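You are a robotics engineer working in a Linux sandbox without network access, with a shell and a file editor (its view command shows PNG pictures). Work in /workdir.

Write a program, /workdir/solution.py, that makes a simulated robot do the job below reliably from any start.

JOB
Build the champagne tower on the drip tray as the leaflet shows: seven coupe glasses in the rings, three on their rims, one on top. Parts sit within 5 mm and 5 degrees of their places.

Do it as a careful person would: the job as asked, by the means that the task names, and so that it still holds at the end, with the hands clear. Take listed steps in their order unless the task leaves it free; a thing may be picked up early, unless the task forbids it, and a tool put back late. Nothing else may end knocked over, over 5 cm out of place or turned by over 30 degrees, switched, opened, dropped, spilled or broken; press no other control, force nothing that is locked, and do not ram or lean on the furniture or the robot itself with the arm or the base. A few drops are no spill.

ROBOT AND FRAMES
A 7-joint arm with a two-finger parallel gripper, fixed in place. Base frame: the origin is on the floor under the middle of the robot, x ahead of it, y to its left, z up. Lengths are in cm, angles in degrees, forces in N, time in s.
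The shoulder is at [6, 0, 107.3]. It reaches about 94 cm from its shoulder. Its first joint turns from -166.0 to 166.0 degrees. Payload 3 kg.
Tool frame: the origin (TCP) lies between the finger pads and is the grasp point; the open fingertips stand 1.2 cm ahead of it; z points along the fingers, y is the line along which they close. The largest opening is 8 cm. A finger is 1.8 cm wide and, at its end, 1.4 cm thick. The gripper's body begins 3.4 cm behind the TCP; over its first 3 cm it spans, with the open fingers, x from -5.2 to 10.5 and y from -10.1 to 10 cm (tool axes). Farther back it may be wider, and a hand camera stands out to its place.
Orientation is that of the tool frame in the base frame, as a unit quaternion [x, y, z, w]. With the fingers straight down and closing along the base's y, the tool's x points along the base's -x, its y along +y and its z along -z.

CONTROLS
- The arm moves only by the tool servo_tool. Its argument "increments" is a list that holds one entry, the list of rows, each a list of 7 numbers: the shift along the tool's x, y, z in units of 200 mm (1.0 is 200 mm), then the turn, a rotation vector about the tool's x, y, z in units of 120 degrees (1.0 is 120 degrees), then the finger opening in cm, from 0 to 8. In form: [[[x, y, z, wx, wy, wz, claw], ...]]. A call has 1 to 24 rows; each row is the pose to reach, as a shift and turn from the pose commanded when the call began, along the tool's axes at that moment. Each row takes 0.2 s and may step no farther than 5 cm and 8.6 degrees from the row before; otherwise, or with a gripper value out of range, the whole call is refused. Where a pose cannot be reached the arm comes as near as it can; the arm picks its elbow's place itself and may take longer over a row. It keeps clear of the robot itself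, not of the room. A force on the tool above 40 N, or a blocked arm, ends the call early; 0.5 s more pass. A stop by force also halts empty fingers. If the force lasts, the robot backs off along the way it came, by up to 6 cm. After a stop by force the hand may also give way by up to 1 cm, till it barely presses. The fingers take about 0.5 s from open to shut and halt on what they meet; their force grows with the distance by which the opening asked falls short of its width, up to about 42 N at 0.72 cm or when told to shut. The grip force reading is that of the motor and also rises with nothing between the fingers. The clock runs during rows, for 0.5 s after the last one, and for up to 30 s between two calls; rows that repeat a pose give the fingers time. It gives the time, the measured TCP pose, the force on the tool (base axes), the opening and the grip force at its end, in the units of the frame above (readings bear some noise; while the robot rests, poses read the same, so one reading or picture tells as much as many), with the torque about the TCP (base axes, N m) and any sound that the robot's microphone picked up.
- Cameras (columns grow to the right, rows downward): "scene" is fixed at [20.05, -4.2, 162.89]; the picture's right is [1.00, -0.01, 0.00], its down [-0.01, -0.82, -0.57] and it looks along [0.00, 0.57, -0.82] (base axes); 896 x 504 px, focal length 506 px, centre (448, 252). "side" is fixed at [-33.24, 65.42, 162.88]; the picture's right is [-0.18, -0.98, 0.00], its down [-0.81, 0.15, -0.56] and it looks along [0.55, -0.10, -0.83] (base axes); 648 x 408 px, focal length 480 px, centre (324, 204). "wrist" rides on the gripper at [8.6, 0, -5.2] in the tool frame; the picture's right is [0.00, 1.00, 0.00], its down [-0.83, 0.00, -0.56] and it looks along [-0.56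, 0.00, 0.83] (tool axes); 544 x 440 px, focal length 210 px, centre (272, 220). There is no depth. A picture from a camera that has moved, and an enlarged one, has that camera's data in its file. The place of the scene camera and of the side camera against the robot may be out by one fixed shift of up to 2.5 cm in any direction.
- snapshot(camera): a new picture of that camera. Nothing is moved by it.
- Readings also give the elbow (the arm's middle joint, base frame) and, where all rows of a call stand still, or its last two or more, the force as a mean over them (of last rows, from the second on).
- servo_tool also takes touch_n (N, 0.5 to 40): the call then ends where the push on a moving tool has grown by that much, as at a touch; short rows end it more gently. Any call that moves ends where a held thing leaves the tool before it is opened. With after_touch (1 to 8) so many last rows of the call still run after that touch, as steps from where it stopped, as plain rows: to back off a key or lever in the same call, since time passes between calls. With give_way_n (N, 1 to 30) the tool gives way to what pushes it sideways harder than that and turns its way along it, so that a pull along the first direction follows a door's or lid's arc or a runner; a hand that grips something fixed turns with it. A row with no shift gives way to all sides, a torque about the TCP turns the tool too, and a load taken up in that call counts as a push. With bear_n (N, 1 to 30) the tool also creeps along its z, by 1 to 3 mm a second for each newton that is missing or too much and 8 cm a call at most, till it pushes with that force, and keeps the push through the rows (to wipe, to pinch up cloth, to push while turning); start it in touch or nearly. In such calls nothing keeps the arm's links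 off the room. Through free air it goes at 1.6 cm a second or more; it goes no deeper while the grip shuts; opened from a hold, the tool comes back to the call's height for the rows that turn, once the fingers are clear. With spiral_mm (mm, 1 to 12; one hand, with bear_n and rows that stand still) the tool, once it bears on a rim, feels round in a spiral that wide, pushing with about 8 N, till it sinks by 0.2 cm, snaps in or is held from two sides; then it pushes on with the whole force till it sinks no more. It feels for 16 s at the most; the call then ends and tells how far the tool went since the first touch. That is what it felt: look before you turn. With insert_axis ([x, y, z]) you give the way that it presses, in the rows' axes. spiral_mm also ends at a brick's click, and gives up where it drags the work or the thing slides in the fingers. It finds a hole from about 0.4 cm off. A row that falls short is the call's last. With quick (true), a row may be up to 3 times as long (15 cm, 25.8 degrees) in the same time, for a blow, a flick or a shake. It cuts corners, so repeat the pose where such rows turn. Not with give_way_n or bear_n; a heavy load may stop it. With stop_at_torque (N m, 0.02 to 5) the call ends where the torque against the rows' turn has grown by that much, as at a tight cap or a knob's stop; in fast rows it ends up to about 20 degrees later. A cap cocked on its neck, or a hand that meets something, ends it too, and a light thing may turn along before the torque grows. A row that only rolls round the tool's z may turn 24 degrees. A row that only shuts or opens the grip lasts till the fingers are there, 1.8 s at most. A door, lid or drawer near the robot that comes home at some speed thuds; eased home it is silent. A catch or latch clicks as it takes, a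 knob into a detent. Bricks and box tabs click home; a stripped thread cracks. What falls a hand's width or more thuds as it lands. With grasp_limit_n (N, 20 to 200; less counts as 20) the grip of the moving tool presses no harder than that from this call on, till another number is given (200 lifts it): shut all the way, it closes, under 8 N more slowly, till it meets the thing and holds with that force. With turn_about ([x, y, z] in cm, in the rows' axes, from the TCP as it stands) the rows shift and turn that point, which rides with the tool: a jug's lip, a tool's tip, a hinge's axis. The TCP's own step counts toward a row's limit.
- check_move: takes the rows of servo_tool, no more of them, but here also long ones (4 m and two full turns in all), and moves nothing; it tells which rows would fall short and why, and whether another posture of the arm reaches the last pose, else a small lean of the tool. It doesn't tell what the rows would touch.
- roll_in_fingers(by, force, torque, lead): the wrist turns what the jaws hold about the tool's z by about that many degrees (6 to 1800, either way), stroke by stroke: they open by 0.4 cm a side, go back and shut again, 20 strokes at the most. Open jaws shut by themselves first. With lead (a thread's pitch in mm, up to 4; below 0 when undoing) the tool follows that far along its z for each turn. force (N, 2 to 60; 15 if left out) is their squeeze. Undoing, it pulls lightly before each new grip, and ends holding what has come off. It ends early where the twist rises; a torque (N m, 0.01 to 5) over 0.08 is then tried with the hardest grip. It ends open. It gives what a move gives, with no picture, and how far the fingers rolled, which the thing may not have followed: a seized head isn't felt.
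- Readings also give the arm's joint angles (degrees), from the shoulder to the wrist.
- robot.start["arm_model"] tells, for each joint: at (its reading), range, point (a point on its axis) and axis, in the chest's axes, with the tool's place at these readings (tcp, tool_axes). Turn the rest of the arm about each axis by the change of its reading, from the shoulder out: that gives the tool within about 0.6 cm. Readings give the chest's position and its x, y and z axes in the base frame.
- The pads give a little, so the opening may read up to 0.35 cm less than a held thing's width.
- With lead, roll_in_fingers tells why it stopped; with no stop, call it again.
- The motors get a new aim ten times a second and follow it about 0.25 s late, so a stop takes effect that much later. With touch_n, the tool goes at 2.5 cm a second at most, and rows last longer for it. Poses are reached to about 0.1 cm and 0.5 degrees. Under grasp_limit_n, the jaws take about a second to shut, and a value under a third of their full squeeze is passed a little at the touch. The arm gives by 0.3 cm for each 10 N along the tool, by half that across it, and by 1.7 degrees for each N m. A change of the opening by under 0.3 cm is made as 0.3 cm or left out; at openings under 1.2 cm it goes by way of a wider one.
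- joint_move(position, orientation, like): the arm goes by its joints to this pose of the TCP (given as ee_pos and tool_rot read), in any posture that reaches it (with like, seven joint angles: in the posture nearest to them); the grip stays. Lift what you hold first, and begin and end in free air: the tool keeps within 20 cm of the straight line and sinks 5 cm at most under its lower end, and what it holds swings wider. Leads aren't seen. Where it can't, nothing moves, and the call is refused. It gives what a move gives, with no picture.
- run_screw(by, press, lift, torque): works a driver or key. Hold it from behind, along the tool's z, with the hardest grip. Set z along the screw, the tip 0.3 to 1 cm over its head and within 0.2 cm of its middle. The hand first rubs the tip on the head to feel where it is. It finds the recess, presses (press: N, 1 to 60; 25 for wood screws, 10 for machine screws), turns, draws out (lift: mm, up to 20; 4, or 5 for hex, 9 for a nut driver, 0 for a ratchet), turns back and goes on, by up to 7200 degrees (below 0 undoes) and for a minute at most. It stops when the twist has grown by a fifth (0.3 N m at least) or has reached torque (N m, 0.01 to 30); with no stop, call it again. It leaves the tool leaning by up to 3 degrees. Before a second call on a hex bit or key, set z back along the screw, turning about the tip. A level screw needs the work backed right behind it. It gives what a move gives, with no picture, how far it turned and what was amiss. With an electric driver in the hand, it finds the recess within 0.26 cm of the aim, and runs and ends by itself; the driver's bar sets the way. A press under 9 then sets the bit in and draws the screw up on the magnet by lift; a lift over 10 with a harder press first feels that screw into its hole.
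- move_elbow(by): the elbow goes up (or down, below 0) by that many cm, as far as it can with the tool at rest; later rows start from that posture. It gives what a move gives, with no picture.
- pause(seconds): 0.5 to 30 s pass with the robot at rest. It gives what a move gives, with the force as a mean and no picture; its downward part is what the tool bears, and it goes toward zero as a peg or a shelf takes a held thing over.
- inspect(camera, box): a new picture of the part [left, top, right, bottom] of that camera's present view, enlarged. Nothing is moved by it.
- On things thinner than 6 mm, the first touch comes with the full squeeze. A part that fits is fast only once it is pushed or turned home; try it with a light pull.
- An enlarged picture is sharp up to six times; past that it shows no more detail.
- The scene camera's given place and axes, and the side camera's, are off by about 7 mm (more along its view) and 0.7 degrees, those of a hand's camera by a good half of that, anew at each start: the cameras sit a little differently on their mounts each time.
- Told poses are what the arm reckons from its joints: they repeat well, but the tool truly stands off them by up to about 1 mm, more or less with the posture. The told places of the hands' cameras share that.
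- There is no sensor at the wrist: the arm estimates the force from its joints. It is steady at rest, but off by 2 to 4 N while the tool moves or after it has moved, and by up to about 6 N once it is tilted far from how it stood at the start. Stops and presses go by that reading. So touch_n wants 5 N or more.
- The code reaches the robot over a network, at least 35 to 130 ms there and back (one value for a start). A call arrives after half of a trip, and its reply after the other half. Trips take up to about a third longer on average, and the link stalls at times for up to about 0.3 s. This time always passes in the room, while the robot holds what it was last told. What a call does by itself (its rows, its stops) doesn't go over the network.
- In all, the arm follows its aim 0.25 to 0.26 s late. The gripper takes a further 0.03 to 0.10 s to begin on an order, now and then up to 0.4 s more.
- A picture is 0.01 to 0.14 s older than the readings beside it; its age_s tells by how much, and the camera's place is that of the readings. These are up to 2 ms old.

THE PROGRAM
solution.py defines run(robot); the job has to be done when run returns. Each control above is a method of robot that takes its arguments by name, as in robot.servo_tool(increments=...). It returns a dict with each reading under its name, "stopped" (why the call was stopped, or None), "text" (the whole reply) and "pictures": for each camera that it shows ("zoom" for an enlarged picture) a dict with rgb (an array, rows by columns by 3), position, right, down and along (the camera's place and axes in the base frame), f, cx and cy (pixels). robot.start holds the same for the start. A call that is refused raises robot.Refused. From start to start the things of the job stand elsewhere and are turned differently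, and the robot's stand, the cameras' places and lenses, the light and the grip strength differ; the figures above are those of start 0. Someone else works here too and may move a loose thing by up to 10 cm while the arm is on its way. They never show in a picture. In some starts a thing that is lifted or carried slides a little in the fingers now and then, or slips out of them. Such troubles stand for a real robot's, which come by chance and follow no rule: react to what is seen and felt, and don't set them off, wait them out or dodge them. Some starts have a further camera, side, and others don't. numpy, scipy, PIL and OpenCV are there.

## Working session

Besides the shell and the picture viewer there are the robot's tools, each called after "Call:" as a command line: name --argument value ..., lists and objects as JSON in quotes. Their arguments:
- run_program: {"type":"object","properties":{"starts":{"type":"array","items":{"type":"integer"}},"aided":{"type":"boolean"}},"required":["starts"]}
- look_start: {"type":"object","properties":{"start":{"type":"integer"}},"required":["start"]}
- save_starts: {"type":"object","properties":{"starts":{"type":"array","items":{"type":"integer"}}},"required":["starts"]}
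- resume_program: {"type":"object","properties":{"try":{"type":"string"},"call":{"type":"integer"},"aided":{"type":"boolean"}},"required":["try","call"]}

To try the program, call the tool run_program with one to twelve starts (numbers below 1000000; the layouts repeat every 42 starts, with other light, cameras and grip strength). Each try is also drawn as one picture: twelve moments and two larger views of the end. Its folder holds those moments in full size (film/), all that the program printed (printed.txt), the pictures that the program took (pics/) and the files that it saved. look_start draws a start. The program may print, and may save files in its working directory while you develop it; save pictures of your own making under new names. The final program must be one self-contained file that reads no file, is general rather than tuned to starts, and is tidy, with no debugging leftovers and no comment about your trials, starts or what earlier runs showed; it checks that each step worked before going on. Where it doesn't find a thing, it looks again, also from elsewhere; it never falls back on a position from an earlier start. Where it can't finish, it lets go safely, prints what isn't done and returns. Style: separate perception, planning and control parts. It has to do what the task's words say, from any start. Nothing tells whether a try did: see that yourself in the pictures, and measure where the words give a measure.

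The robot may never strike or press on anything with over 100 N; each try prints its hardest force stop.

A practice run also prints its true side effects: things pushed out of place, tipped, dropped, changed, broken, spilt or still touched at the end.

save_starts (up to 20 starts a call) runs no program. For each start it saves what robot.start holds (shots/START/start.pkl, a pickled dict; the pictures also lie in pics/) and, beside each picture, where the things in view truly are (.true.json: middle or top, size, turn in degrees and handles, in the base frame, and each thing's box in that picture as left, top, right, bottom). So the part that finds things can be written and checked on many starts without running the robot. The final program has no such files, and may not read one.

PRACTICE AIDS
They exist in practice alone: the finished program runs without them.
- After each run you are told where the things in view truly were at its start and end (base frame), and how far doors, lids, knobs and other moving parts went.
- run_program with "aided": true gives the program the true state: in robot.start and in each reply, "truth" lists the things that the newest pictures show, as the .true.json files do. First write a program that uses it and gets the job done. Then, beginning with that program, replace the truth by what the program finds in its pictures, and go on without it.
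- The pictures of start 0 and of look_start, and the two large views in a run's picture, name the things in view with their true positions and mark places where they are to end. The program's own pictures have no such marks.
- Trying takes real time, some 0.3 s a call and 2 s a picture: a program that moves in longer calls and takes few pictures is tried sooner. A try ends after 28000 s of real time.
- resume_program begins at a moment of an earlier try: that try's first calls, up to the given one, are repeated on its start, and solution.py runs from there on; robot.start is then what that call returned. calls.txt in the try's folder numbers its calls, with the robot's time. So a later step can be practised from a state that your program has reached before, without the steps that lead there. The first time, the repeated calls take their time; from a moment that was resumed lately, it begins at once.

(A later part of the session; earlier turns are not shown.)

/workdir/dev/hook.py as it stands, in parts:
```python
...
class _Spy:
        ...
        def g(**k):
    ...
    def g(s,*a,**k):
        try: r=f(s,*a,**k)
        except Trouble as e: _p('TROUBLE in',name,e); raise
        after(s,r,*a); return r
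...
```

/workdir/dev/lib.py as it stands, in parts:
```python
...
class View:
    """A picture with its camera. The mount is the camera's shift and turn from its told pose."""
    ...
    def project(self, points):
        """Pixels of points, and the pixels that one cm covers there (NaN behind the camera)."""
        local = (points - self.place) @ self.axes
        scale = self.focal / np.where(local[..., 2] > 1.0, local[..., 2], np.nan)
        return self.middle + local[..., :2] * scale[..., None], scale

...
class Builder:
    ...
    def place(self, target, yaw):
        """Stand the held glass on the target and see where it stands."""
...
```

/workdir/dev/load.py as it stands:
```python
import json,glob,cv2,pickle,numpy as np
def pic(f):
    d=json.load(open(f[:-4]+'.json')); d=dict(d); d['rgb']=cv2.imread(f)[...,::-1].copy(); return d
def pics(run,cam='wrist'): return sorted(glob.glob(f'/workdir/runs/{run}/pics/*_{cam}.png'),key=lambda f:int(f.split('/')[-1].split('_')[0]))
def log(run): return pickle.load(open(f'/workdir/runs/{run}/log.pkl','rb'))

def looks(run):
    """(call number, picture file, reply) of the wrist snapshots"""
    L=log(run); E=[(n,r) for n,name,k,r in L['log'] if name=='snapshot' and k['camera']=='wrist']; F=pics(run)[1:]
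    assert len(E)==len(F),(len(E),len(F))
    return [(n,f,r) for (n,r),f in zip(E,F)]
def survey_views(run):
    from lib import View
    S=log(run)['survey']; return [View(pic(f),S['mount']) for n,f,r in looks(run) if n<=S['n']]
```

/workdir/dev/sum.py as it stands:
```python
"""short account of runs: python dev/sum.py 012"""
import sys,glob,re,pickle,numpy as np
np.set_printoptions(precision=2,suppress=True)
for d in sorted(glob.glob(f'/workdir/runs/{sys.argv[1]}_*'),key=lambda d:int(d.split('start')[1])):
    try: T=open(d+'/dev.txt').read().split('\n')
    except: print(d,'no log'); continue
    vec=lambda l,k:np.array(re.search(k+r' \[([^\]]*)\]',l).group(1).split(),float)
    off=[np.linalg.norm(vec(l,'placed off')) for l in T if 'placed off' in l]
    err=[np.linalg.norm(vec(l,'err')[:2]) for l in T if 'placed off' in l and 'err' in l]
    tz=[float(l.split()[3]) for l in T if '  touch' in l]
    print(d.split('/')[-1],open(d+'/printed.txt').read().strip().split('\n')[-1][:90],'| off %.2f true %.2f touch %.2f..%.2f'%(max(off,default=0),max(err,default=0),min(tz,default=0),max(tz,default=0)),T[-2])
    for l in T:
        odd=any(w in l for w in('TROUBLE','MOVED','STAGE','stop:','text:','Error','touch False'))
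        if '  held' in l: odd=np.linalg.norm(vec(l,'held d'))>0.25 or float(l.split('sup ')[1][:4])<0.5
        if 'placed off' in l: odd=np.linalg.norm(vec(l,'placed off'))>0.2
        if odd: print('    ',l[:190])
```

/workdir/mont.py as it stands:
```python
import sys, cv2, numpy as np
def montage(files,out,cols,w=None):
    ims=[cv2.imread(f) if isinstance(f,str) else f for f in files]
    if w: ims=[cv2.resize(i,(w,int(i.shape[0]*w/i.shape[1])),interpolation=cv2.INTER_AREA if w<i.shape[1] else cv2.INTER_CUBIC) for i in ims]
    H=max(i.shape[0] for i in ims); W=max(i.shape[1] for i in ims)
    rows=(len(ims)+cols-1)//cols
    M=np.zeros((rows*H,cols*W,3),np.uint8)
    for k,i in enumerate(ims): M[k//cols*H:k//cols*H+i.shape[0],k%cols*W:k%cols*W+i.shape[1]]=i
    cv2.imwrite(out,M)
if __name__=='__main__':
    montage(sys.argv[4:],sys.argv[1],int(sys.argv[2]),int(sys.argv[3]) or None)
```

Call:
run_program --starts '[43,44,47,49,50,52,53,54,55,56,58,59]' --aided true

```text
start 43: the program ran to its end; ended at 509 s after 312 calls; force stops 0; side effects: none; picture: runs/017_start43/film.png
truly, at the start (base frame, cm): drip tray middle [36.1, 45.3, 74.9], turned -45.0 degrees; coupe glass middle [21.1, 58.4, 78.4], turned 129.0 degrees; coupe glass middle [52.1, 30.0, 78.4], turned -49.0 degrees; coupe glass middle [16.3, 49.5, 78.4], turned -45.0 degrees; coupe glass middle [29.8, 26.3, 78.4], turned -41.0 degrees; coupe glass middle [29.0, 65.4, 78.4], turned -55.0 degrees; coupe glass middle [55.3, 39.8, 78.4], turned -45.0 degrees; coupe glass middle [8.1, 44.7, 78.4], turned 133.0 degrees; coupe glass middle [49.2, 20.4, 78.4], turned -45.0 degrees; coupe glass middle [29.6, 81.7, 78.4], turned 58.0 degrees; coupe glass middle [45.3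, 10.7, 78.4], turned -146.0 degrees; coupe glass middle [18.3, 33.7, 78.4], turned -133.0 degrees; truffle pack middle [7.1, 67.9, 74.9], turned 41.0 degrees
truly, at the end (base frame, cm): drip tray middle [36.1, 45.3, 74.9], turned -45.0 degrees; coupe glass middle [40.3, 44.0, 87.7], turned 104.0 degrees; coupe glass middle [41.4, 39.8, 78.9], turned -34.0 degrees; coupe glass middle [34.0, 37.9, 78.9], turned -70.0 degrees; coupe glass middle [34.9, 49.4, 87.7], turned -31.0 degrees; coupe glass middle [43.3, 47.2, 78.9], turned -75.0 degrees; coupe glass middle [36.0, 45.1, 96.5], turned -25.0 degrees; coupe glass middle [28.7, 43.3, 78.9], turned 108.0 degrees; coupe glass middle [32.9, 42.1, 87.7], turned -15.0 degrees; coupe glass middle [36.1, 45.2, 78.9], turned 38.0 degrees; coupe glass middle [38.0, 52.5, 78.9], turned -100.0 degrees; coupe glass middle [30.6, 50.6, 78.9], turned -138.0 degrees; tower leaflet middle [54.6, 63.3, 87.3], turned -45.0 degrees
truly, parts that move: pink favor box inner wall turns from 90 (shut) to 0 (open) degrees: -0 at the start, -0 to -0 on the way, -0 at the end; pink favor box right front ear turns from 90 (shut) to 0 (open) degrees: -0 at the start, -0 to -0 on the way, -0 at the end; pink favor box wall top turns from 90 (shut) to 0 (open) degrees: -0 at the start, -0 to -0 on the way, -0 at the end; pink favor box front wall turns from 90 (shut) to 0 (open) degrees: -0 at the start, -0 to -0 on the way, -0 at the end; pink favor box left front ear turns from 90 (shut) to 0 (open) degrees: -0 at the start, -0 to -0 on the way, -0 at the end
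The tower stands.

start 44: the program ran to its end; ended at 504 s after 314 calls; force stops 0; side effects: none; picture: runs/017_start44/film.png
truly, at the start (base frame, cm): drip tray middle [36.1, 38.2, 74.9], turned -45.0 degrees; coupe glass middle [19.5, 52.7, 78.4], turned -48.0 degrees; coupe glass middle [50.0, 23.2, 78.4], turned -70.0 degrees; coupe glass middle [15.0, 41.7, 78.4], turned -47.0 degrees; coupe glass middle [32.0, 16.5, 78.4], turned -60.0 degrees; coupe glass middle [27.9, 58.8, 78.4], turned -38.0 degrees; coupe glass middle [55.3, 32.7, 78.4], turned -45.0 degrees; coupe glass middle [4.0, 47.0, 78.4], turned 37.0 degrees; coupe glass middle [45.6, 11.5, 78.4], turned -145.0 degrees; coupe glass middle [19.3, 72.9, 78.4], turned 23.0 degrees; coupe glass middle [68.7, 30.4, 78.4], turned 163.0 degrees; coupe glass middle [23.8, 24.0, 78.4], turned 55.0 degrees; round balloon middle [60.7, 10.0, 85.2], turned -43.0 degrees; star balloon middle [73.7, 14.3, 88.6], turned -50.0 degrees; heart balloon middle [61.1, -4.5, 84.5], turned -57.0 degrees
truly, at the end (base frame, cm): drip tray middle [36.1, 38.2, 74.9], turned -45.0 degrees; coupe glass middle [30.8, 43.6, 78.9], turned -63.0 degrees; coupe glass middle [40.4, 37.0, 87.7], turned -50.0 degrees; coupe glass middle [41.5, 32.9, 78.9], turned -82.0 degrees; coupe glass middle [36.1, 38.2, 78.9], turned -40.0 degrees; coupe glass middle [32.9, 35.1, 87.7], turned -57.0 degrees; coupe glass middle [35.0, 42.4, 87.7], turned -25.0 degrees; coupe glass middle [28.7, 36.2, 78.9], turned 3.0 degrees; coupe glass middle [43.4, 40.1, 78.9], turned -115.0 degrees; coupe glass middle [38.0, 45.5, 78.9], turned -3.0 degrees; coupe glass middle [36.1, 38.1, 96.5], turned -171.0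 degrees; coupe glass middle [34.1, 30.8, 78.9], turned 50.0 degrees; tower leaflet middle [51.4, 59.9, 87.3], turned -49.0 degrees
truly, parts that move: pink favor box inner wall turns from 90 (shut) to 0 (open) degrees: -0 at the start, -0 to -0 on the way, -0 at the end; pink favor box right front ear turns from 90 (shut) to 0 (open) degrees: -0 at the start, -0 to -0 on the way, -0 at the end; pink favor box wall top turns from 90 (shut) to 0 (open) degrees: -0 at the start, -0 to -0 on the way, -0 at the end; pink favor box front wall turns from 90 (shut) to 0 (open) degrees: -0 at the start, -0 to -0 on the way, -0 at the end; pink favor box left front ear turns from 90 (shut) to 0 (open) degrees: -0 at the start, -0 to -0 on the way, -0 at the end
The tower stands.

start 47: the program ran to its end; ended at 509 s after 315 calls; force stops 0; side effects: none; picture: runs/017_start47/film.png
truly, at the start (base frame, cm): drip tray middle [39.6, 41.7, 74.9], turned -45.0 degrees; coupe glass middle [18.9, 50.4, 78.4], turned -46.0 degrees; coupe glass middle [52.6, 28.1, 78.4], turned -46.0 degrees; coupe glass middle [8.1, 46.4, 78.4], turned 70.0 degrees; coupe glass middle [44.5, 22.3, 78.4], turned -46.0 degrees; coupe glass middle [33.6, 61.3, 78.4], turned -51.0 degrees; coupe glass middle [58.8, 36.2, 78.4], turned -45.0 degrees; coupe glass middle [26.7, 26.7, 78.4], turned -145.0 degrees; coupe glass middle [50.2, 10.1, 78.4], turned -70.0 degrees; coupe glass middle [18.0, 73.9, 78.4], turned -12.0 degrees; coupe glass middle [71.3, 43.4, 78.4], turned -100.0 degrees; coupe glass middle [18.2, 35.9, 78.4], turned -45.0 degrees; tower leaflet middle [52.6, 66.9, 87.3], turned -50.0 degrees; truffle pack middle [10.6, 64.3, 74.9], turned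 41.0 degrees; round balloon middle [64.2, 13.5, 85.2], turned -43.0 degrees
truly, at the end (base frame, cm): drip tray middle [39.6, 41.7, 74.9], turned -45.0 degrees; coupe glass middle [34.3, 47.2, 78.9], turned -61.0 degrees; coupe glass middle [43.8, 40.5, 87.7], turned -31.0 degrees; coupe glass middle [37.6, 34.3, 78.9], turned 30.0 degrees; coupe glass middle [38.5, 45.9, 87.7], turned -21.0 degrees; coupe glass middle [36.5, 38.6, 87.7], turned -66.0 degrees; coupe glass middle [41.6, 49.0, 78.9], turned -25.0 degrees; coupe glass middle [39.6, 41.6, 96.5], turned -145.0 degrees; coupe glass middle [45.0, 36.4, 78.9], turned -40.0 degrees; coupe glass middle [32.2, 39.8, 78.9], turned -35.0 degrees; coupe glass middle [39.7, 41.7, 78.9], turned -85.0 degrees; coupe glass middle [46.9, 43.7, 78.9], turned -70.0 degrees
truly, parts that move: pink favor box inner wall turns from 90 (shut) to 0 (open) degrees: -0 at the start, -0 to -0 on the way, -0 at the end; pink favor box right front ear turns from 90 (shut) to 0 (open) degrees: -0 at the start, -0 to -0 on the way, -0 at the end; pink favor box front wall turns from 90 (shut) to 0 (open) degrees: -0 at the start, -0 to -0 on the way, -0 at the end; pink favor box wall top turns from 90 (shut) to 0 (open) degrees: -0 at the start, -0 to -0 on the way, -0 at the end; pink favor box left front ear turns from 90 (shut) to 0 (open) degrees: -0 at the start, -0 to -0 on the way, -0 at the end
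The tower stands.

start 49: the program ran to its end; ended at 509 s after 320 calls; force stops 0; side effects: none; picture: runs/017_start49/film.png
truly, at the start (base frame, cm): drip tray middle [32.5, 55.9, 74.9], turned -45.0 degrees; coupe glass middle [13.6, 68.7, 78.4], turned 135.0 degrees; coupe glass middle [17.4, 43.8, 78.4], turned 142.0 degrees; coupe glass middle [5.1, 56.4, 78.4], turned 78.0 degrees; coupe glass middle [36.5, 36.1, 78.4], turned -45.0 degrees; coupe glass middle [23.4, 76.6, 78.4], turned -55.0 degrees; coupe glass middle [46.5, 41.6, 78.4], turned -82.0 degrees; coupe glass middle [-5.0, 69.8, 78.4], turned 37.0 degrees; coupe glass middle [46.4, 24.5, 78.4], turned 45.0 degrees; coupe glass middle [16.4, 84.2, 78.4], turned 55.0 degrees; coupe glass middle [59.0, 38.0, 78.4], turned 123.0 degrees; coupe glass middle [24.6, 37.9, 78.4], turned -47.0 degrees
truly, at the end (base frame, cm): drip tray middle [32.5, 55.9, 74.9], turned -45.0 degrees; coupe glass middle [38.1, 50.5, 78.9], turned 110.0 degrees; coupe glass middle [34.5, 63.2, 78.9], turned 131.0 degrees; coupe glass middle [27.2, 61.3, 78.9], turned 58.0 degrees; coupe glass middle [36.9, 54.6, 87.7], turned -35.0 degrees; coupe glass middle [29.3, 52.7, 87.7], turned -65.0 degrees; coupe glass middle [31.5, 60.1, 87.7], turned -57.0 degrees; coupe glass middle [39.9, 57.8, 78.9], turned -3.0 degrees; coupe glass middle [32.4, 55.7, 96.5], turned 80.0 degrees; coupe glass middle [32.4, 56.0, 78.9], turned 35.0 degrees; coupe glass middle [30.4, 48.5, 78.9], turned 155.0 degrees; coupe glass middle [25.2, 53.9, 78.9], turned -40.0 degrees; tower leaflet middle [52.0, 75.5, 87.3], turned -44.0 degrees
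truly, parts that move: pink favor box inner wall turns from 90 (shut) to 0 (open) degrees: -0 at the start, -0 to -0 on the way, -0 at the end; pink favor box wall top turns from 90 (shut) to 0 (open) degrees: -0 at the start, -0 to -0 on the way, -0 at the end; pink favor box right front ear turns from 90 (shut) to 0 (open) degrees: -0 at the start, -0 to -0 on the way, -0 at the end; pink favor box front wall turns from 90 (shut) to 0 (open) degrees: -0 at the start, -0 to -0 on the way, -0 at the end; pink favor box left front ear turns from 90 (shut) to 0 (open) degrees: -0 at the start, -0 to -0 on the way, -0 at the end
The tower stands.

start 50: the program ran to its end; ended at 501 s after 319 calls; force stops 0; side effects: none; picture: runs/017_start50/film.png
truly, at the start (base frame, cm): drip tray middle [61.3, 30.1, 74.9], turned -49.0 degrees; coupe glass middle [46.0, 41.5, 78.4], turned -45.0 degrees; coupe glass middle [75.7, 11.6, 78.4], turned -41.0 degrees; coupe glass middle [35.5, 28.0, 78.4], turned 45.0 degrees; coupe glass middle [62.2, 3.7, 78.4], turned -50.0 degrees; coupe glass middle [52.4, 52.8, 78.4], turned 33.0 degrees; coupe glass middle [81.4, 22.4, 78.4], turned -128.0 degrees; coupe glass middle [33.4, 39.6, 78.4], turned -49.0 degrees; coupe glass middle [72.0, -2.1, 78.4], turned -39.0 degrees; coupe glass middle [48.2, 65.1, 78.4], turned -36.0 degrees; coupe glass middle [87.5, 10.0, 78.4], turned -34.0 degrees; coupe glass middle [47.0, 13.0, 78.4], turned 91.0 degrees; truffle pack middle [31.8, 50.2, 74.9], turned 41.0 degrees; pink favor box inner wall middle [25.6, 58.5, 74.1], turned to -0.0 degrees (shut 90.0, open 0.0)
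truly, at the end (base frame, cm): drip tray middle [61.3, 30.1, 74.9], turned -49.0 degrees; coupe glass middle [66.3, 24.4, 78.9], turned -70.0 degrees; coupe glass middle [60.4, 34.4, 87.7], turned -22.0 degrees; coupe glass middle [58.9, 22.9, 78.9], turned 25.0 degrees; coupe glass middle [63.8, 37.3, 78.9], turned -19.0 degrees; coupe glass middle [53.7, 28.5, 78.9], turned 12.0 degrees; coupe glass middle [65.5, 28.7, 87.7], turned -119.0 degrees; coupe glass middle [68.7, 31.6, 78.9], turned -80.0 degrees; coupe glass middle [58.0, 27.2, 87.7], turned -8.0 degrees; coupe glass middle [61.3, 30.0, 96.5], turned -66.0 degrees; coupe glass middle [61.3, 30.1, 78.9], turned -9.0 degrees; coupe glass middle [56.3, 35.8, 78.9], turned 111.0 degrees; tower leaflet middle [84.3, 45.2, 87.3], turned -45.0 degrees
truly, parts that move: pink favor box inner wall turns from 90 (shut) to 0 (open) degrees: -0 at the start, -0 to -0 on the way, -0 at the end; pink favor box right front ear turns from 90 (shut) to 0 (open) degrees: -0 at the start, -0 to -0 on the way, -0 at the end; pink favor box wall top turns from 90 (shut) to 0 (open) degrees: -0 at the start, -0 to -0 on the way, -0 at the end; pink favor box front wall turns from 90 (shut) to 0 (open) degrees: -0 at the start, -0 to -0 on the way, -0 at the end; pink favor box left front ear turns from 90 (shut) to 0 (open) degrees: -0 at the start, -0 to -0 on the way, -0 at the end
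The tower stands.

start 52: the program ran to its end; ended at 509 s after 312 calls; force stops 0; side effects: none; picture: runs/017_start52/film.png
truly, at the start (base frame, cm): drip tray middle [29.0, 45.3, 74.9], turned -45.0 degrees; coupe glass middle [15.1, 59.3, 78.4], turned -40.0 degrees; coupe glass middle [38.2, 9.8, 78.4], turned -139.0 degrees; coupe glass middle [9.2, 50.5, 78.4], turned -44.0 degrees; coupe glass middle [39.3, 27.9, 78.4], turned -8.0 degrees; coupe glass middle [21.6, 67.2, 78.4], turned -26.0 degrees; coupe glass middle [49.1, 40.6, 78.4], turned -45.0 degrees; coupe glass middle [1.9, 57.9, 78.4], turned -41.0 degrees; coupe glass middle [20.8, 26.3, 78.4], turned 58.0 degrees; coupe glass middle [10.8, 74.5, 78.4], turned 72.0 degrees; coupe glass middle [58.2, 35.6, 78.4], turned -43.0 degrees; coupe glass middle [4.9, 41.2, 78.4], turned 126.0 degrees; truffle pack middle [0.0, 67.9, 74.9], turned 41.0 degrees; pink favor box left front ear middle [-19.0, 72.7, 74.1], turned to -0.0 degrees (shut 90.0, open 0.0); pink favor box inner wall middle [-6.2, 76.2, 74.1], turned to -0.0 degrees (shut 90.0, open 0.0)
truly, at the end (base frame, cm): drip tray middle [29.0, 45.3, 74.9], turned -45.0 degrees; coupe glass middle [33.3, 44.1, 87.7], turned -61.0 degrees; coupe glass middle [29.1, 45.1, 96.5], turned -94.0 degrees; coupe glass middle [27.9, 49.5, 87.7], turned -63.0 degrees; coupe glass middle [34.4, 39.9, 78.9], turned 6.0 degrees; coupe glass middle [36.3, 47.3, 78.9], turned -46.0 degrees; coupe glass middle [21.7, 43.3, 78.9], turned -20.0 degrees; coupe glass middle [31.0, 52.5, 78.9], turned -71.0 degrees; coupe glass middle [29.1, 45.2, 78.9], turned 63.0 degrees; coupe glass middle [23.6, 50.7, 78.9],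 turned 57.0 degrees; coupe glass middle [25.8, 42.2, 87.7], turned -63.0 degrees; coupe glass middle [27.1, 37.8, 78.9], turned 96.0 degrees; tower leaflet middle [45.6, 67.1, 87.3], turned -44.0 degrees
truly, parts that move: pink favor box left front ear turns from 90 (shut) to 0 (open) degrees: -0 at the start, -0 to -0 on the way, -0 at the end; pink favor box inner wall turns from 90 (shut) to 0 (open) degrees: -0 at the start, -0 to -0 on the way, -0 at the end; pink favor box wall top turns from 90 (shut) to 0 (open) degrees: -0 at the start, -0 to -0 on the way, -0 at the end; pink favor box right front ear turns from 90 (shut) to 0 (open) degrees: -0 at the start, -0 to -0 on the way, -0 at the end; pink favor box front wall turns from 90 (shut) to 0 (open) degrees: -0 at the start, -0 to -0 on the way, -0 at the end
The tower stands.

start 53: the program ran to its end; ended at 1188 s after 1016 calls; force stops 0; side effects: none; picture: runs/017_start53/film.png
truly, at the start (base frame, cm): drip tray middle [32.5, 41.7, 74.9], turned -45.0 degrees; coupe glass middle [10.1, 56.6, 78.4], turned 53.0 degrees; coupe glass middle [46.6, 27.0, 78.4], turned -45.0 degrees; coupe glass middle [12.7, 45.9, 78.4], turned -45.0 degrees; coupe glass middle [38.7, 22.3, 78.4], turned -134.0 degrees; coupe glass middle [22.0, 62.4, 78.4], turned -68.0 degrees; coupe glass middle [22.2, 24.5, 78.4], turned 124.0 degrees; coupe glass middle [-1.7, 53.1, 78.4], turned 25.0 degrees; coupe glass middle [44.8, 6.4, 78.4], turned -62.0 degrees; coupe glass middle [22.6, 78.1, 78.4], turned 8.0 degrees; coupe glass middle [53.3, 34.9, 78.4], turned 160.0 degrees; coupe glass middle [14.1, 35.4, 78.4], turned -49.0 degrees; truffle pack middle [3.5, 64.3, 74.9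], turned 41.0 degrees; tower leaflet middle [52.7, 59.5, 87.3], turned -47.0 degrees; pink favor box inner wall middle [-2.7, 72.7, 74.1], turned to -0.0 degrees (shut 90.0, open 0.0); pink favor box wall top middle [-4.9, 74.9, 74.1], turned to -0.0 degrees (shut 90.0, open 0.0)
truly, at the end (base frame, cm): drip tray middle [32.5, 41.7, 74.9], turned -45.0 degrees; coupe glass middle [34.5, 49.1, 78.9], turned 29.0 degrees; coupe glass middle [36.8, 40.5, 87.7], turned -25.0 degrees; coupe glass middle [27.2, 47.2, 78.9], turned -60.0 degrees; coupe glass middle [25.2, 39.6, 78.9], turned -104.0 degrees; coupe glass middle [37.9, 36.4, 78.9], turned -93.0 degrees; coupe glass middle [32.6, 41.7, 78.9], turned 124.0 degrees; coupe glass middle [1.9, 59.5, 78.2], turned -12.0 degrees; coupe glass middle [29.5, 38.5, 87.7], turned -13.0 degrees; coupe glass middle [30.5, 34.4, 78.9], turned -10.0 degrees; coupe glass middle [31.4, 45.9, 87.7], turned -175.0 degrees; coupe glass middle [39.8, 43.6, 78.9], turned -74.0 degrees; round balloon middle [57.2, 13.5, 85.2], turned -43.0 degrees; star balloon middle [70.2, 17.8, 88.6], turned -50.0 degrees; tower leaflet middle [52.7, 59.5, 87.3], turned -47.0 degrees; heart balloon middle [57.6, -1.0, 84.5], turned -57.0 degrees
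truly, parts that move: pink favor box inner wall turns from 90 (shut) to 0 (open) degrees: -0 at the start, -0 to -0 on the way, -0 at the end; pink favor box wall top turns from 90 (shut) to 0 (open) degrees: -0 at the start, -0 to -0 on the way, -0 at the end; pink favor box right front ear turns from 90 (shut) to 0 (open) degrees: -0 at the start, -0 to -0 on the way, -0 at the end; pink favor box front wall turns from 90 (shut) to 0 (open) degrees: -0 at the start, -0 to -0 on the way, -0 at the end; pink favor box left front ear turns from 90 (shut) to 0 (open) degrees: -0 at the start, -0 to -0 on the way, -0 at the end
Looking round again: the glass has slipped out of the fingers.
Looking round again: no glass can be brought to the next place.
Looking round again: no glass can be brought to the next place.
Looking round again: no glass can be brought to the next place.
Looking round again: no glass can be brought to the next place.
Looking round again: no glass can be brought to the next place.
Not done: no glass can be brought to the next place; 10 of 11 glasses stand in the tower.

start 54: the program ran to its end; ended at 496 s after 321 calls; force stops 0; side effects: none; picture: runs/017_start54/film.png
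truly, at the start (base frame, cm): drip tray middle [32.5, 41.7, 74.9], turned -45.0 degrees; coupe glass middle [18.6, 55.8, 78.4], turned -50.0 degrees; coupe glass middle [46.4, 25.9, 78.4], turned -46.0 degrees; coupe glass middle [8.0, 40.1, 78.4], turned 123.0 degrees; coupe glass middle [31.3, 14.2, 78.4], turned -130.0 degrees; coupe glass middle [26.5, 61.6, 78.4], turned -51.0 degrees; coupe glass middle [51.7, 36.2, 78.4], turned -45.0 degrees; coupe glass middle [6.4, 54.3, 78.4], turned -64.0 degrees; coupe glass middle [41.6, 10.3, 78.4], turned 52.0 degrees; coupe glass middle [19.7, 73.5, 78.4], turned 6.0 degrees; coupe glass middle [57.7, 28.5, 78.4], turned -56.0 degrees; coupe glass middle [18.5, 28.2, 78.4], turned -173.0 degrees; round balloon middle [57.2, 13.5, 85.2], turned -43.0 degrees; star balloon middle [70.2, 17.8, 88.6], turned -50.0 degrees; heart balloon middle [57.6, -1.0, 84.5], turned -57.0 degrees; tower leaflet middle [53.2, 58.5, 87.3], turned -41.0 degrees
truly, at the end (base frame, cm): drip tray middle [32.5, 41.7, 74.9], turned -45.0 degrees; coupe glass middle [39.8, 43.7, 78.9], turned -75.0 degrees; coupe glass middle [30.6, 34.2, 78.9], turned -25.0 degrees; coupe glass middle [27.3, 47.0, 78.9], turned 103.0 degrees; coupe glass middle [32.6, 41.6, 78.9], turned -105.0 degrees; coupe glass middle [25.2, 39.7, 78.9], turned -60.0 degrees; coupe glass middle [36.8, 40.4, 87.7], turned -31.0 degrees; coupe glass middle [34.5, 49.0, 78.9], turned -93.0 degrees; coupe glass middle [31.4, 45.8, 87.7], turned 97.0 degrees; coupe glass middle [38.0, 36.3, 78.9], turned -24.0 degrees; coupe glass middle [32.5, 41.8, 96.5], turned -26.0 degrees; coupe glass middle [29.4, 38.5, 87.7], turned 157.0 degrees; tower leaflet middle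 [53.2, 58.5, 87.3], turned -41.0 degrees
truly, parts that move: pink favor box inner wall turns from 90 (shut) to 0 (open) degrees: -0 at the start, -0 to -0 on the way, -0 at the end; pink favor box wall top turns from 90 (shut) to 0 (open) degrees: -0 at the start, -0 to -0 on the way, -0 at the end; pink favor box right front ear turns from 90 (shut) to 0 (open) degrees: -0 at the start, -0 to -0 on the way, -0 at the end; pink favor box front wall turns from 90 (shut) to 0 (open) degrees: -0 at the start, -0 to -0 on the way, -0 at the end; pink favor box left front ear turns from 90 (shut) to 0 (open) degrees: -0 at the start, -0 to -0 on the way, -0 at the end
The tower stands.

start 55: the program ran to its end; ended at 519 s after 318 calls; force stops 0; side effects: none; picture: runs/017_start55/film.png
truly, at the start (base frame, cm): drip tray middle [32.5, 48.8, 74.9], turned -45.0 degrees; coupe glass middle [15.3, 64.2, 78.4], turned -52.0 degrees; coupe glass middle [46.9, 29.1, 78.4], turned -161.0 degrees; coupe glass middle [12.7, 53.0, 78.4], turned -45.0 degrees; coupe glass middle [23.1, 31.0, 78.4], turned 87.0 degrees; coupe glass middle [26.0, 68.5, 78.4], turned -56.0 degrees; coupe glass middle [50.2, 40.6, 78.4], turned -47.0 degrees; coupe glass middle [-2.5, 59.4, 78.4], turned -9.0 degrees; coupe glass middle [36.0, 23.3, 78.4], turned -49.0 degrees; coupe glass middle [18.3, 81.0, 78.4], turned -142.0 degrees; coupe glass middle [59.6, 33.3, 78.4], turned -20.0 degrees; coupe glass middle [13.4, 42.2, 78.4], turned -52.0 degrees; round balloon middle [57.2, 20.6, 85.2], turned -43.0 degrees
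truly, at the end (base frame, cm): drip tray middle [32.5, 48.8, 74.9], turned -45.0 degrees; coupe glass middle [36.7, 47.6, 87.7], turned -76.0 degrees; coupe glass middle [32.5, 48.7, 96.5], turned -136.0 degrees; coupe glass middle [25.2, 46.8, 78.9], turned -60.0 degrees; coupe glass middle [39.9, 50.7, 78.9], turned 83.0 degrees; coupe glass middle [29.4, 45.6, 87.7], turned -65.0 degrees; coupe glass middle [31.4, 53.0, 87.7], turned -21.0 degrees; coupe glass middle [34.6, 56.2, 78.9], turned -44.0 degrees; coupe glass middle [27.2, 54.1, 78.9], turned -19.0 degrees; coupe glass middle [32.5, 48.7, 78.9], turned -162.0 degrees; coupe glass middle [37.9, 43.3, 78.9], turned 5.0 degrees; coupe glass middle [30.5, 41.3, 78.9], turned -73.0 degrees; tower leaflet middle [55.9, 62.7, 87.3], turned -43.0 degrees
truly, parts that move: pink favor box inner wall turns from 90 (shut) to 0 (open) degrees: -0 at the start, -0 to -0 on the way, -0 at the end; pink favor box wall top turns from 90 (shut) to 0 (open) degrees: -0 at the start, -0 to -0 on the way, -0 at the end; pink favor box right front ear turns from 90 (shut) to 0 (open) degrees: -0 at the start, -0 to -0 on the way, -0 at the end; pink favor box front wall turns from 90 (shut) to 0 (open) degrees: -0 at the start, -0 to -0 on the way, -0 at the end; pink favor box left front ear turns from 90 (shut) to 0 (open) degrees: -0 at the start, -0 to -0 on the way, -0 at the end
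The tower stands.

start 56: the program ran to its end; ended at 517 s after 314 calls; force stops 0; side effects: none; picture: runs/017_start56/film.png
truly, at the start (base frame, cm): drip tray middle [41.6, 41.5, 74.9], turned -46.0 degrees; coupe glass middle [12.7, 42.1, 78.4], turned 22.0 degrees; coupe glass middle [53.6, 27.0, 78.4], turned -45.0 degrees; coupe glass middle [30.7, 23.5, 78.4], turned 138.0 degrees; coupe glass middle [41.6, 14.5, 78.4], turned -54.0 degrees; coupe glass middle [32.3, 63.2, 78.4], turned -66.0 degrees; coupe glass middle [75.1, 32.2, 78.4], turned 36.0 degrees; coupe glass middle [5.3, 51.6, 78.4], turned -149.0 degrees; coupe glass middle [52.7, 16.8, 78.4], turned -45.0 degrees; coupe glass middle [29.0, 79.4, 78.4], turned -55.0 degrees; coupe glass middle [67.5, 25.0, 78.4], turned -57.0 degrees; coupe glass middle [17.4, 56.2, 78.4], turned -28.0 degrees; truffle pack middle [10.6, 64.3, 74.9], turned 41.0 degrees; tower leaflet middle [61.5, 61.0, 87.3], turned -43.0 degrees; pink favor box inner wall middle [4.4, 72.7, 74.1], turned to -0.0 degrees (shut 90.0, open 0.0)
truly, at the end (base frame, cm): drip tray middle [41.6, 41.5, 74.9], turned -46.0 degrees; coupe glass middle [34.2, 39.5, 78.9], turned -4.0 degrees; coupe glass middle [45.8, 40.2, 87.7], turned -30.0 degrees; coupe glass middle [40.6, 45.6, 87.7], turned 147.0 degrees; coupe glass middle [47.0, 36.0, 78.9], turned -35.0 degrees; coupe glass middle [36.3, 46.9, 78.9], turned -75.0 degrees; coupe glass middle [41.6, 41.5, 96.5], turned 60.0 degrees; coupe glass middle [49.0, 43.4, 78.9], turned 166.0 degrees; coupe glass middle [38.5, 38.4, 87.7], turned 0.0 degrees; coupe glass middle [41.6, 41.4, 78.9], turned -79.0 degrees; coupe glass middle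 [39.5, 34.1, 78.9], turned -22.0 degrees; coupe glass middle [43.7, 48.8, 78.9], turned -54.0 degrees; tower leaflet middle [61.5, 61.0, 87.3], turned -43.0 degrees
truly, parts that move: pink favor box inner wall turns from 90 (shut) to 0 (open) degrees: -0 at the start, -0 to -0 on the way, -0 at the end; pink favor box wall top turns from 90 (shut) to 0 (open) degrees: -0 at the start, -0 to -0 on the way, -0 at the end; pink favor box right front ear turns from 90 (shut) to 0 (open) degrees: -0 at the start, -0 to -0 on the way, -0 at the end; pink favor box front wall turns from 90 (shut) to 0 (open) degrees: -0 at the start, -0 to -0 on the way, -0 at the end; pink favor box left front ear turns from 90 (shut) to 0 (open) degrees: -0 at the start, -0 to -0 on the way, -0 at the end
The tower stands.

start 58: the program ran to its end; ended at 512 s after 326 calls; force stops 0; side effects: none; picture: runs/017_start58/film.png
truly, at the start (base frame, cm): drip tray middle [48.5, 12.7, 74.9], turned -95.0 degrees; coupe glass middle [42.6, 39.7, 78.4], turned -91.0 degrees; coupe glass middle [47.0, -11.4, 78.4], turned -90.0 degrees; coupe glass middle [29.8, 33.1, 78.4], turned -158.0 degrees; coupe glass middle [36.2, -6.4, 78.4], turned -88.0 degrees; coupe glass middle [58.8, 33.5, 78.4], turned -160.0 degrees; coupe glass middle [57.6, -7.1, 78.4], turned -87.0 degrees; coupe glass middle [29.1, 13.2, 78.4], turned -4.0 degrees; coupe glass middle [33.6, -18.0, 78.4], turned -134.0 degrees; coupe glass middle [55.1, 47.9, 78.4], turned 82.0 degrees; coupe glass middle [57.8, -17.9, 78.4], turned -44.0 degrees; coupe glass middle [30.4, 46.5, 78.4], turned -78.0 degrees; round balloon middle [45.0, -25.8, 85.2], turned -88.0 degrees; star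 balloon middle [57.2, -32.0, 88.6], turned -95.0 degrees; heart balloon middle [35.0, -36.4, 84.5], turned -102.0 degrees; tower leaflet middle [76.4, 8.4, 87.3], turned -89.0 degrees
truly, at the end (base frame, cm): drip tray middle [48.5, 12.7, 74.9], turned -95.0 degrees; coupe glass middle [47.7, 5.2, 78.9], turned -132.0 degrees; coupe glass middle [42.2, 16.9, 78.9], turned -49.0 degrees; coupe glass middle [54.7, 8.4, 78.9], turned 157.0 degrees; coupe glass middle [48.4, 12.6, 78.9], turned -58.0 degrees; coupe glass middle [49.1, 20.3, 78.9], turned -165.0 degrees; coupe glass middle [50.2, 8.7, 87.7], turned -67.0 degrees; coupe glass middle [41.6, 9.5, 78.9], turned -58.0 degrees; coupe glass middle [44.0, 13.0, 87.7], turned -84.0 degrees; coupe glass middle [50.9, 16.3, 87.7], turned 57.0 degrees; coupe glass middle [48.5, 12.6, 96.5], turned -10.0 degrees; coupe glass middle [55.4, 15.9, 78.9], turned -123.0 degrees
truly, parts that move: pink favor box inner wall turns from 90 (shut) to 0 (open) degrees: -0 at the start, -0 to -0 on the way, -0 at the end; pink favor box right front ear turns from 90 (shut) to 0 (open) degrees: -0 at the start, -0 to -0 on the way, -0 at the end; pink favor box wall top turns from 90 (shut) to 0 (open) degrees: -0 at the start, -0 to -0 on the way, -0 at the end; pink favor box front wall turns from 90 (shut) to 0 (open) degrees: -0 at the start, -0 to -0 on the way, -0 at the end; pink favor box left front ear turns from 90 (shut) to 0 (open) degrees: -0 at the start, -0 to -0 on the way, -0 at the end
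The tower stands.

start 59: the program ran to its end; ended at 494 s after 313 calls; force stops 0; side effects: none; picture: runs/017_start59/film.png
truly, at the start (base frame, cm): drip tray middle [32.5, 48.8, 74.9], turned -45.0 degrees; coupe glass middle [18.1, 63.2, 78.4], turned -52.0 degrees; coupe glass middle [25.5, 28.9, 78.4], turned -26.0 degrees; coupe glass middle [1.6, 49.1, 78.4], turned -64.0 degrees; coupe glass middle [47.7, 34.1, 78.4], turned -45.0 degrees; coupe glass middle [27.0, 67.8, 78.4], turned -45.0 degrees; coupe glass middle [51.7, 43.3, 78.4], turned -45.0 degrees; coupe glass middle [8.0, 60.9, 78.4], turned -47.0 degrees; coupe glass middle [42.5, 18.9, 78.4], turned 43.0 degrees; coupe glass middle [18.8, 81.7, 78.4], turned -166.0 degrees; coupe glass middle [65.2, 39.7, 78.4], turned 74.0 degrees; coupe glass middle [12.0, 43.2, 78.4], turned -49.0 degrees; truffle pack middle [3.5, 71.4, 74.9], turned 41.0 degrees; pink favor box inner wall middle [-2.7, 79.7, 74.1], turned to -0.0 degrees (shut 90.0, open 0.0); pink favor box wall top middle [-4.9, 82.0, 74.1], turned to -0.0 degrees (shut 90.0, open 0.0)
truly, at the end (base frame, cm): drip tray middle [32.5, 48.8, 74.9], turned -45.0 degrees; coupe glass middle [27.1, 54.2, 78.9], turned -62.0 degrees; coupe glass middle [31.4, 52.9, 87.7], turned -16.0 degrees; coupe glass middle [39.9, 50.8, 78.9], turned -104.0 degrees; coupe glass middle [30.6, 41.4, 78.9], turned -29.0 degrees; coupe glass middle [25.2, 46.8, 78.9], turned -50.0 degrees; coupe glass middle [37.9, 43.4, 78.9], turned -35.0 degrees; coupe glass middle [34.5, 56.2, 78.9], turned -72.0 degrees; coupe glass middle [29.4, 45.6, 87.7], turned 78.0 degrees; coupe glass middle [32.5, 48.7, 78.9],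 turned 174.0 degrees; coupe glass middle [32.6, 48.7, 96.5], turned 104.0 degrees; coupe glass middle [36.8, 47.6, 87.7], turned -73.0 degrees; tower leaflet middle [51.9, 68.5, 87.3], turned -40.0 degrees
truly, parts that move: pink favor box inner wall turns from 90 (shut) to 0 (open) degrees: -0 at the start, -0 to -0 on the way, -0 at the end; pink favor box wall top turns from 90 (shut) to 0 (open) degrees: -0 at the start, -0 to -0 on the way, -0 at the end; pink favor box right front ear turns from 90 (shut) to 0 (open) degrees: -0 at the start, -0 to -0 on the way, -0 at the end; pink favor box front wall turns from 90 (shut) to 0 (open) degrees: -0 at the start, -0 to -0 on the way, -0 at the end; pink favor box left front ear turns from 90 (shut) to 0 (open) degrees: -0 at the start, -0 to -0 on the way, -0 at the end
The tower stands.
```

```bash
cd /workdir && python dev/sum.py 017 | cut -c1-170; grep -n -B5 -A6 "left the tool" runs/017_start53/dev.txt | cut -c1-200; python - <<'E'
import sys; sys.path.insert(0,'dev'); sys.path.insert(0,'.')
from load import *
from lib import *
from mont import montage
run='017_start53'; L=log(run); S=L['survey']
n0=[n for n,name,k,r in L['log'] if 'left the tool' in (r.get('stopped') or '')][0]
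last=None
for n,name,k,r in L['log']:
    if n>=n0-3:
        s=[(g['centre'],g['tilt'],g['yaw']) for g in r.get('truth',[]) if 'glass' in g['name'] and np.hypot(g['centre'][0]-1,g['centre'][1]-57)<9]
        if s and s!=last: print(n,name,r.get('ee_pos'),s); last=s
ims=[]
for n,f,r in looks(run):
    if n0<n<n0+100:
        v=View(pic(f),S['mount']); p,s=v.project(np.array([1.9,59.5,78.2]))
        if s>4.5 and 60<p[0]<484 and 60<p[1]<330:
            im=cv2.imread(f); x,y=p.astype(int); ims.append(cv2.resize(im[y-60:y+60,x-60:x+60],(420,420),interpolation=cv2.INTER_CUBIC)); print(n,v.place.round())
montage(ims[:4],'v/a.png',4)
E
```

```text
017_start43 The tower stands. | off 0.13 true 0.16 touch -0.14..0.10 [312] real 528 s
017_start44 The tower stands. | off 0.14 true 0.12 touch -0.08..0.03 [314] real 510 s
017_start47 The tower stands. | off 0.17 true 0.12 touch -0.08..-0.01 [315] real 535 s
017_start49 The tower stands. | off 0.14 true 0.32 touch -0.07..0.03 [320] real 538 s
     [183]   touch False -0.07 [-2.0, -0.4, 6.2]
017_start50 The tower stands. | off 0.14 true 0.17 touch -0.09..0.04 [319] real 541 s
     [123]   touch False -0.09 [0.6, -1.3, 0.9]
017_start52 The tower stands. | off 0.13 true 0.21 touch -0.07..0.03 [312] real 512 s
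017_start53 Not done: no glass can be brought to the next place; 10 of 11 glasses stand in the tower. | off 0.19 true 0.17 touch -0.07..0.05 [1016] real 1029 s
     [73]   see MOVED
     [226] stop: stopped in row 6: the held thing left the tool; the commanded pose is now the measured one [-1.79, 53.09, 90.32] [0.1, -1.9, -0.9] 6.03
     [226] TROUBLE in place the glass has slipped out of the fingers
017_start54 The tower stands. | off 0.10 true 0.19 touch -0.09..0.05 [321] real 521 s
     [75]   see MOVED
017_start55 The tower stands. | off 0.11 true 0.16 touch -0.10..0.01 [318] real 534 s
     [239]   see MOVED
017_start56 The tower stands. | off 0.10 true 0.19 touch -0.13..-0.00 [314] real 537 s
017_start58 The tower stands. | off 0.15 true 0.21 touch -0.05..0.02 [326] real 532 s
017_start59 The tower stands. | off 0.11 true 0.17 touch -0.07..0.01 [313] real 524 s
57-[217]    sup 0:85/92/77 1:72/92/95 2:58/97/93 3:82/98/87 4:100/85/85 5:100/68/72 6:100/70/85 7:10/22/0 8:10/13/17 9:12/10/0 10:17/10/10
58-[217]    off [0.02 0.19 0.1  0.04 0.01 0.04 0.12]
59-[217] PLAN 7 slot Grip(side=0, lean=0) [-1.59 53.14 74.04] r54 -> [36.76 40.64 83.34] psi [227. 227.] ease [1. 1.]
60-[222]   see [-0.15  0.02  0.  ] tilt 0.0 err [-0.04  0.06  0.04] tilt 0
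61-[225]   grip 7.25 17.9 [65.0, 27.4, 31.2, 128.4, -27.9, 30.8, -27.3]
62:[226] stop: stopped in row 6: the held thing left the tool; the commanded pose is now the measured one [-1.79, 53.09, 90.32] [0.1, -1.9, -0.9] 6.03
63-[226] TROUBLE in place the glass has slipped out of the fingers
64-[238] TOWER [0, 1, 2, 3, 4, 5, 6] astray [] tray [np.True_, np.True_, np.True_]
65-[238]    sup 0:92/92/80 1:72/93/82 2:68/95/92 3:83/98/93 4:100/87/87 5:100/73/67 6:100/68/73 7:10/25/0 8:15/8/25 9:10/8/0 10:17/8/13
66-[238]    off [0.02 0.19 0.1  0.04 0.01 0.04 0.12]
67-[247] joint_move [95.4, 21.1, 3.9, 95.1, -14.3, 30.1, -159.7]
68-[272] joint_move [42.8, -57.2, -0.8, 140.3, -10.0, 63.0, -163.6]
223 servo_tool [-1.79, 53.15, 86.51] [([-1.7, 53.1, 78.4], 0, 25.0)]
226 servo_tool [-1.79, 53.09, 90.32] [([1.8, 59.6, 78.3], 70, -12.0)]
227 servo_tool [-1.81, 53.1, 90.29] [([1.9, 59.5, 78.2], 70, -12.0)]
241 [ 29.  58. 122.]
244 [ 19.  75. 122.]
248 [ -5.  79. 122.]
251 [ -2.  56. 122.]
296 [ 29.  58. 122.]
299 [ 19.  75. 122.]
303 [ -5.  80. 122.]
306 [ -2.  56. 122.]
```

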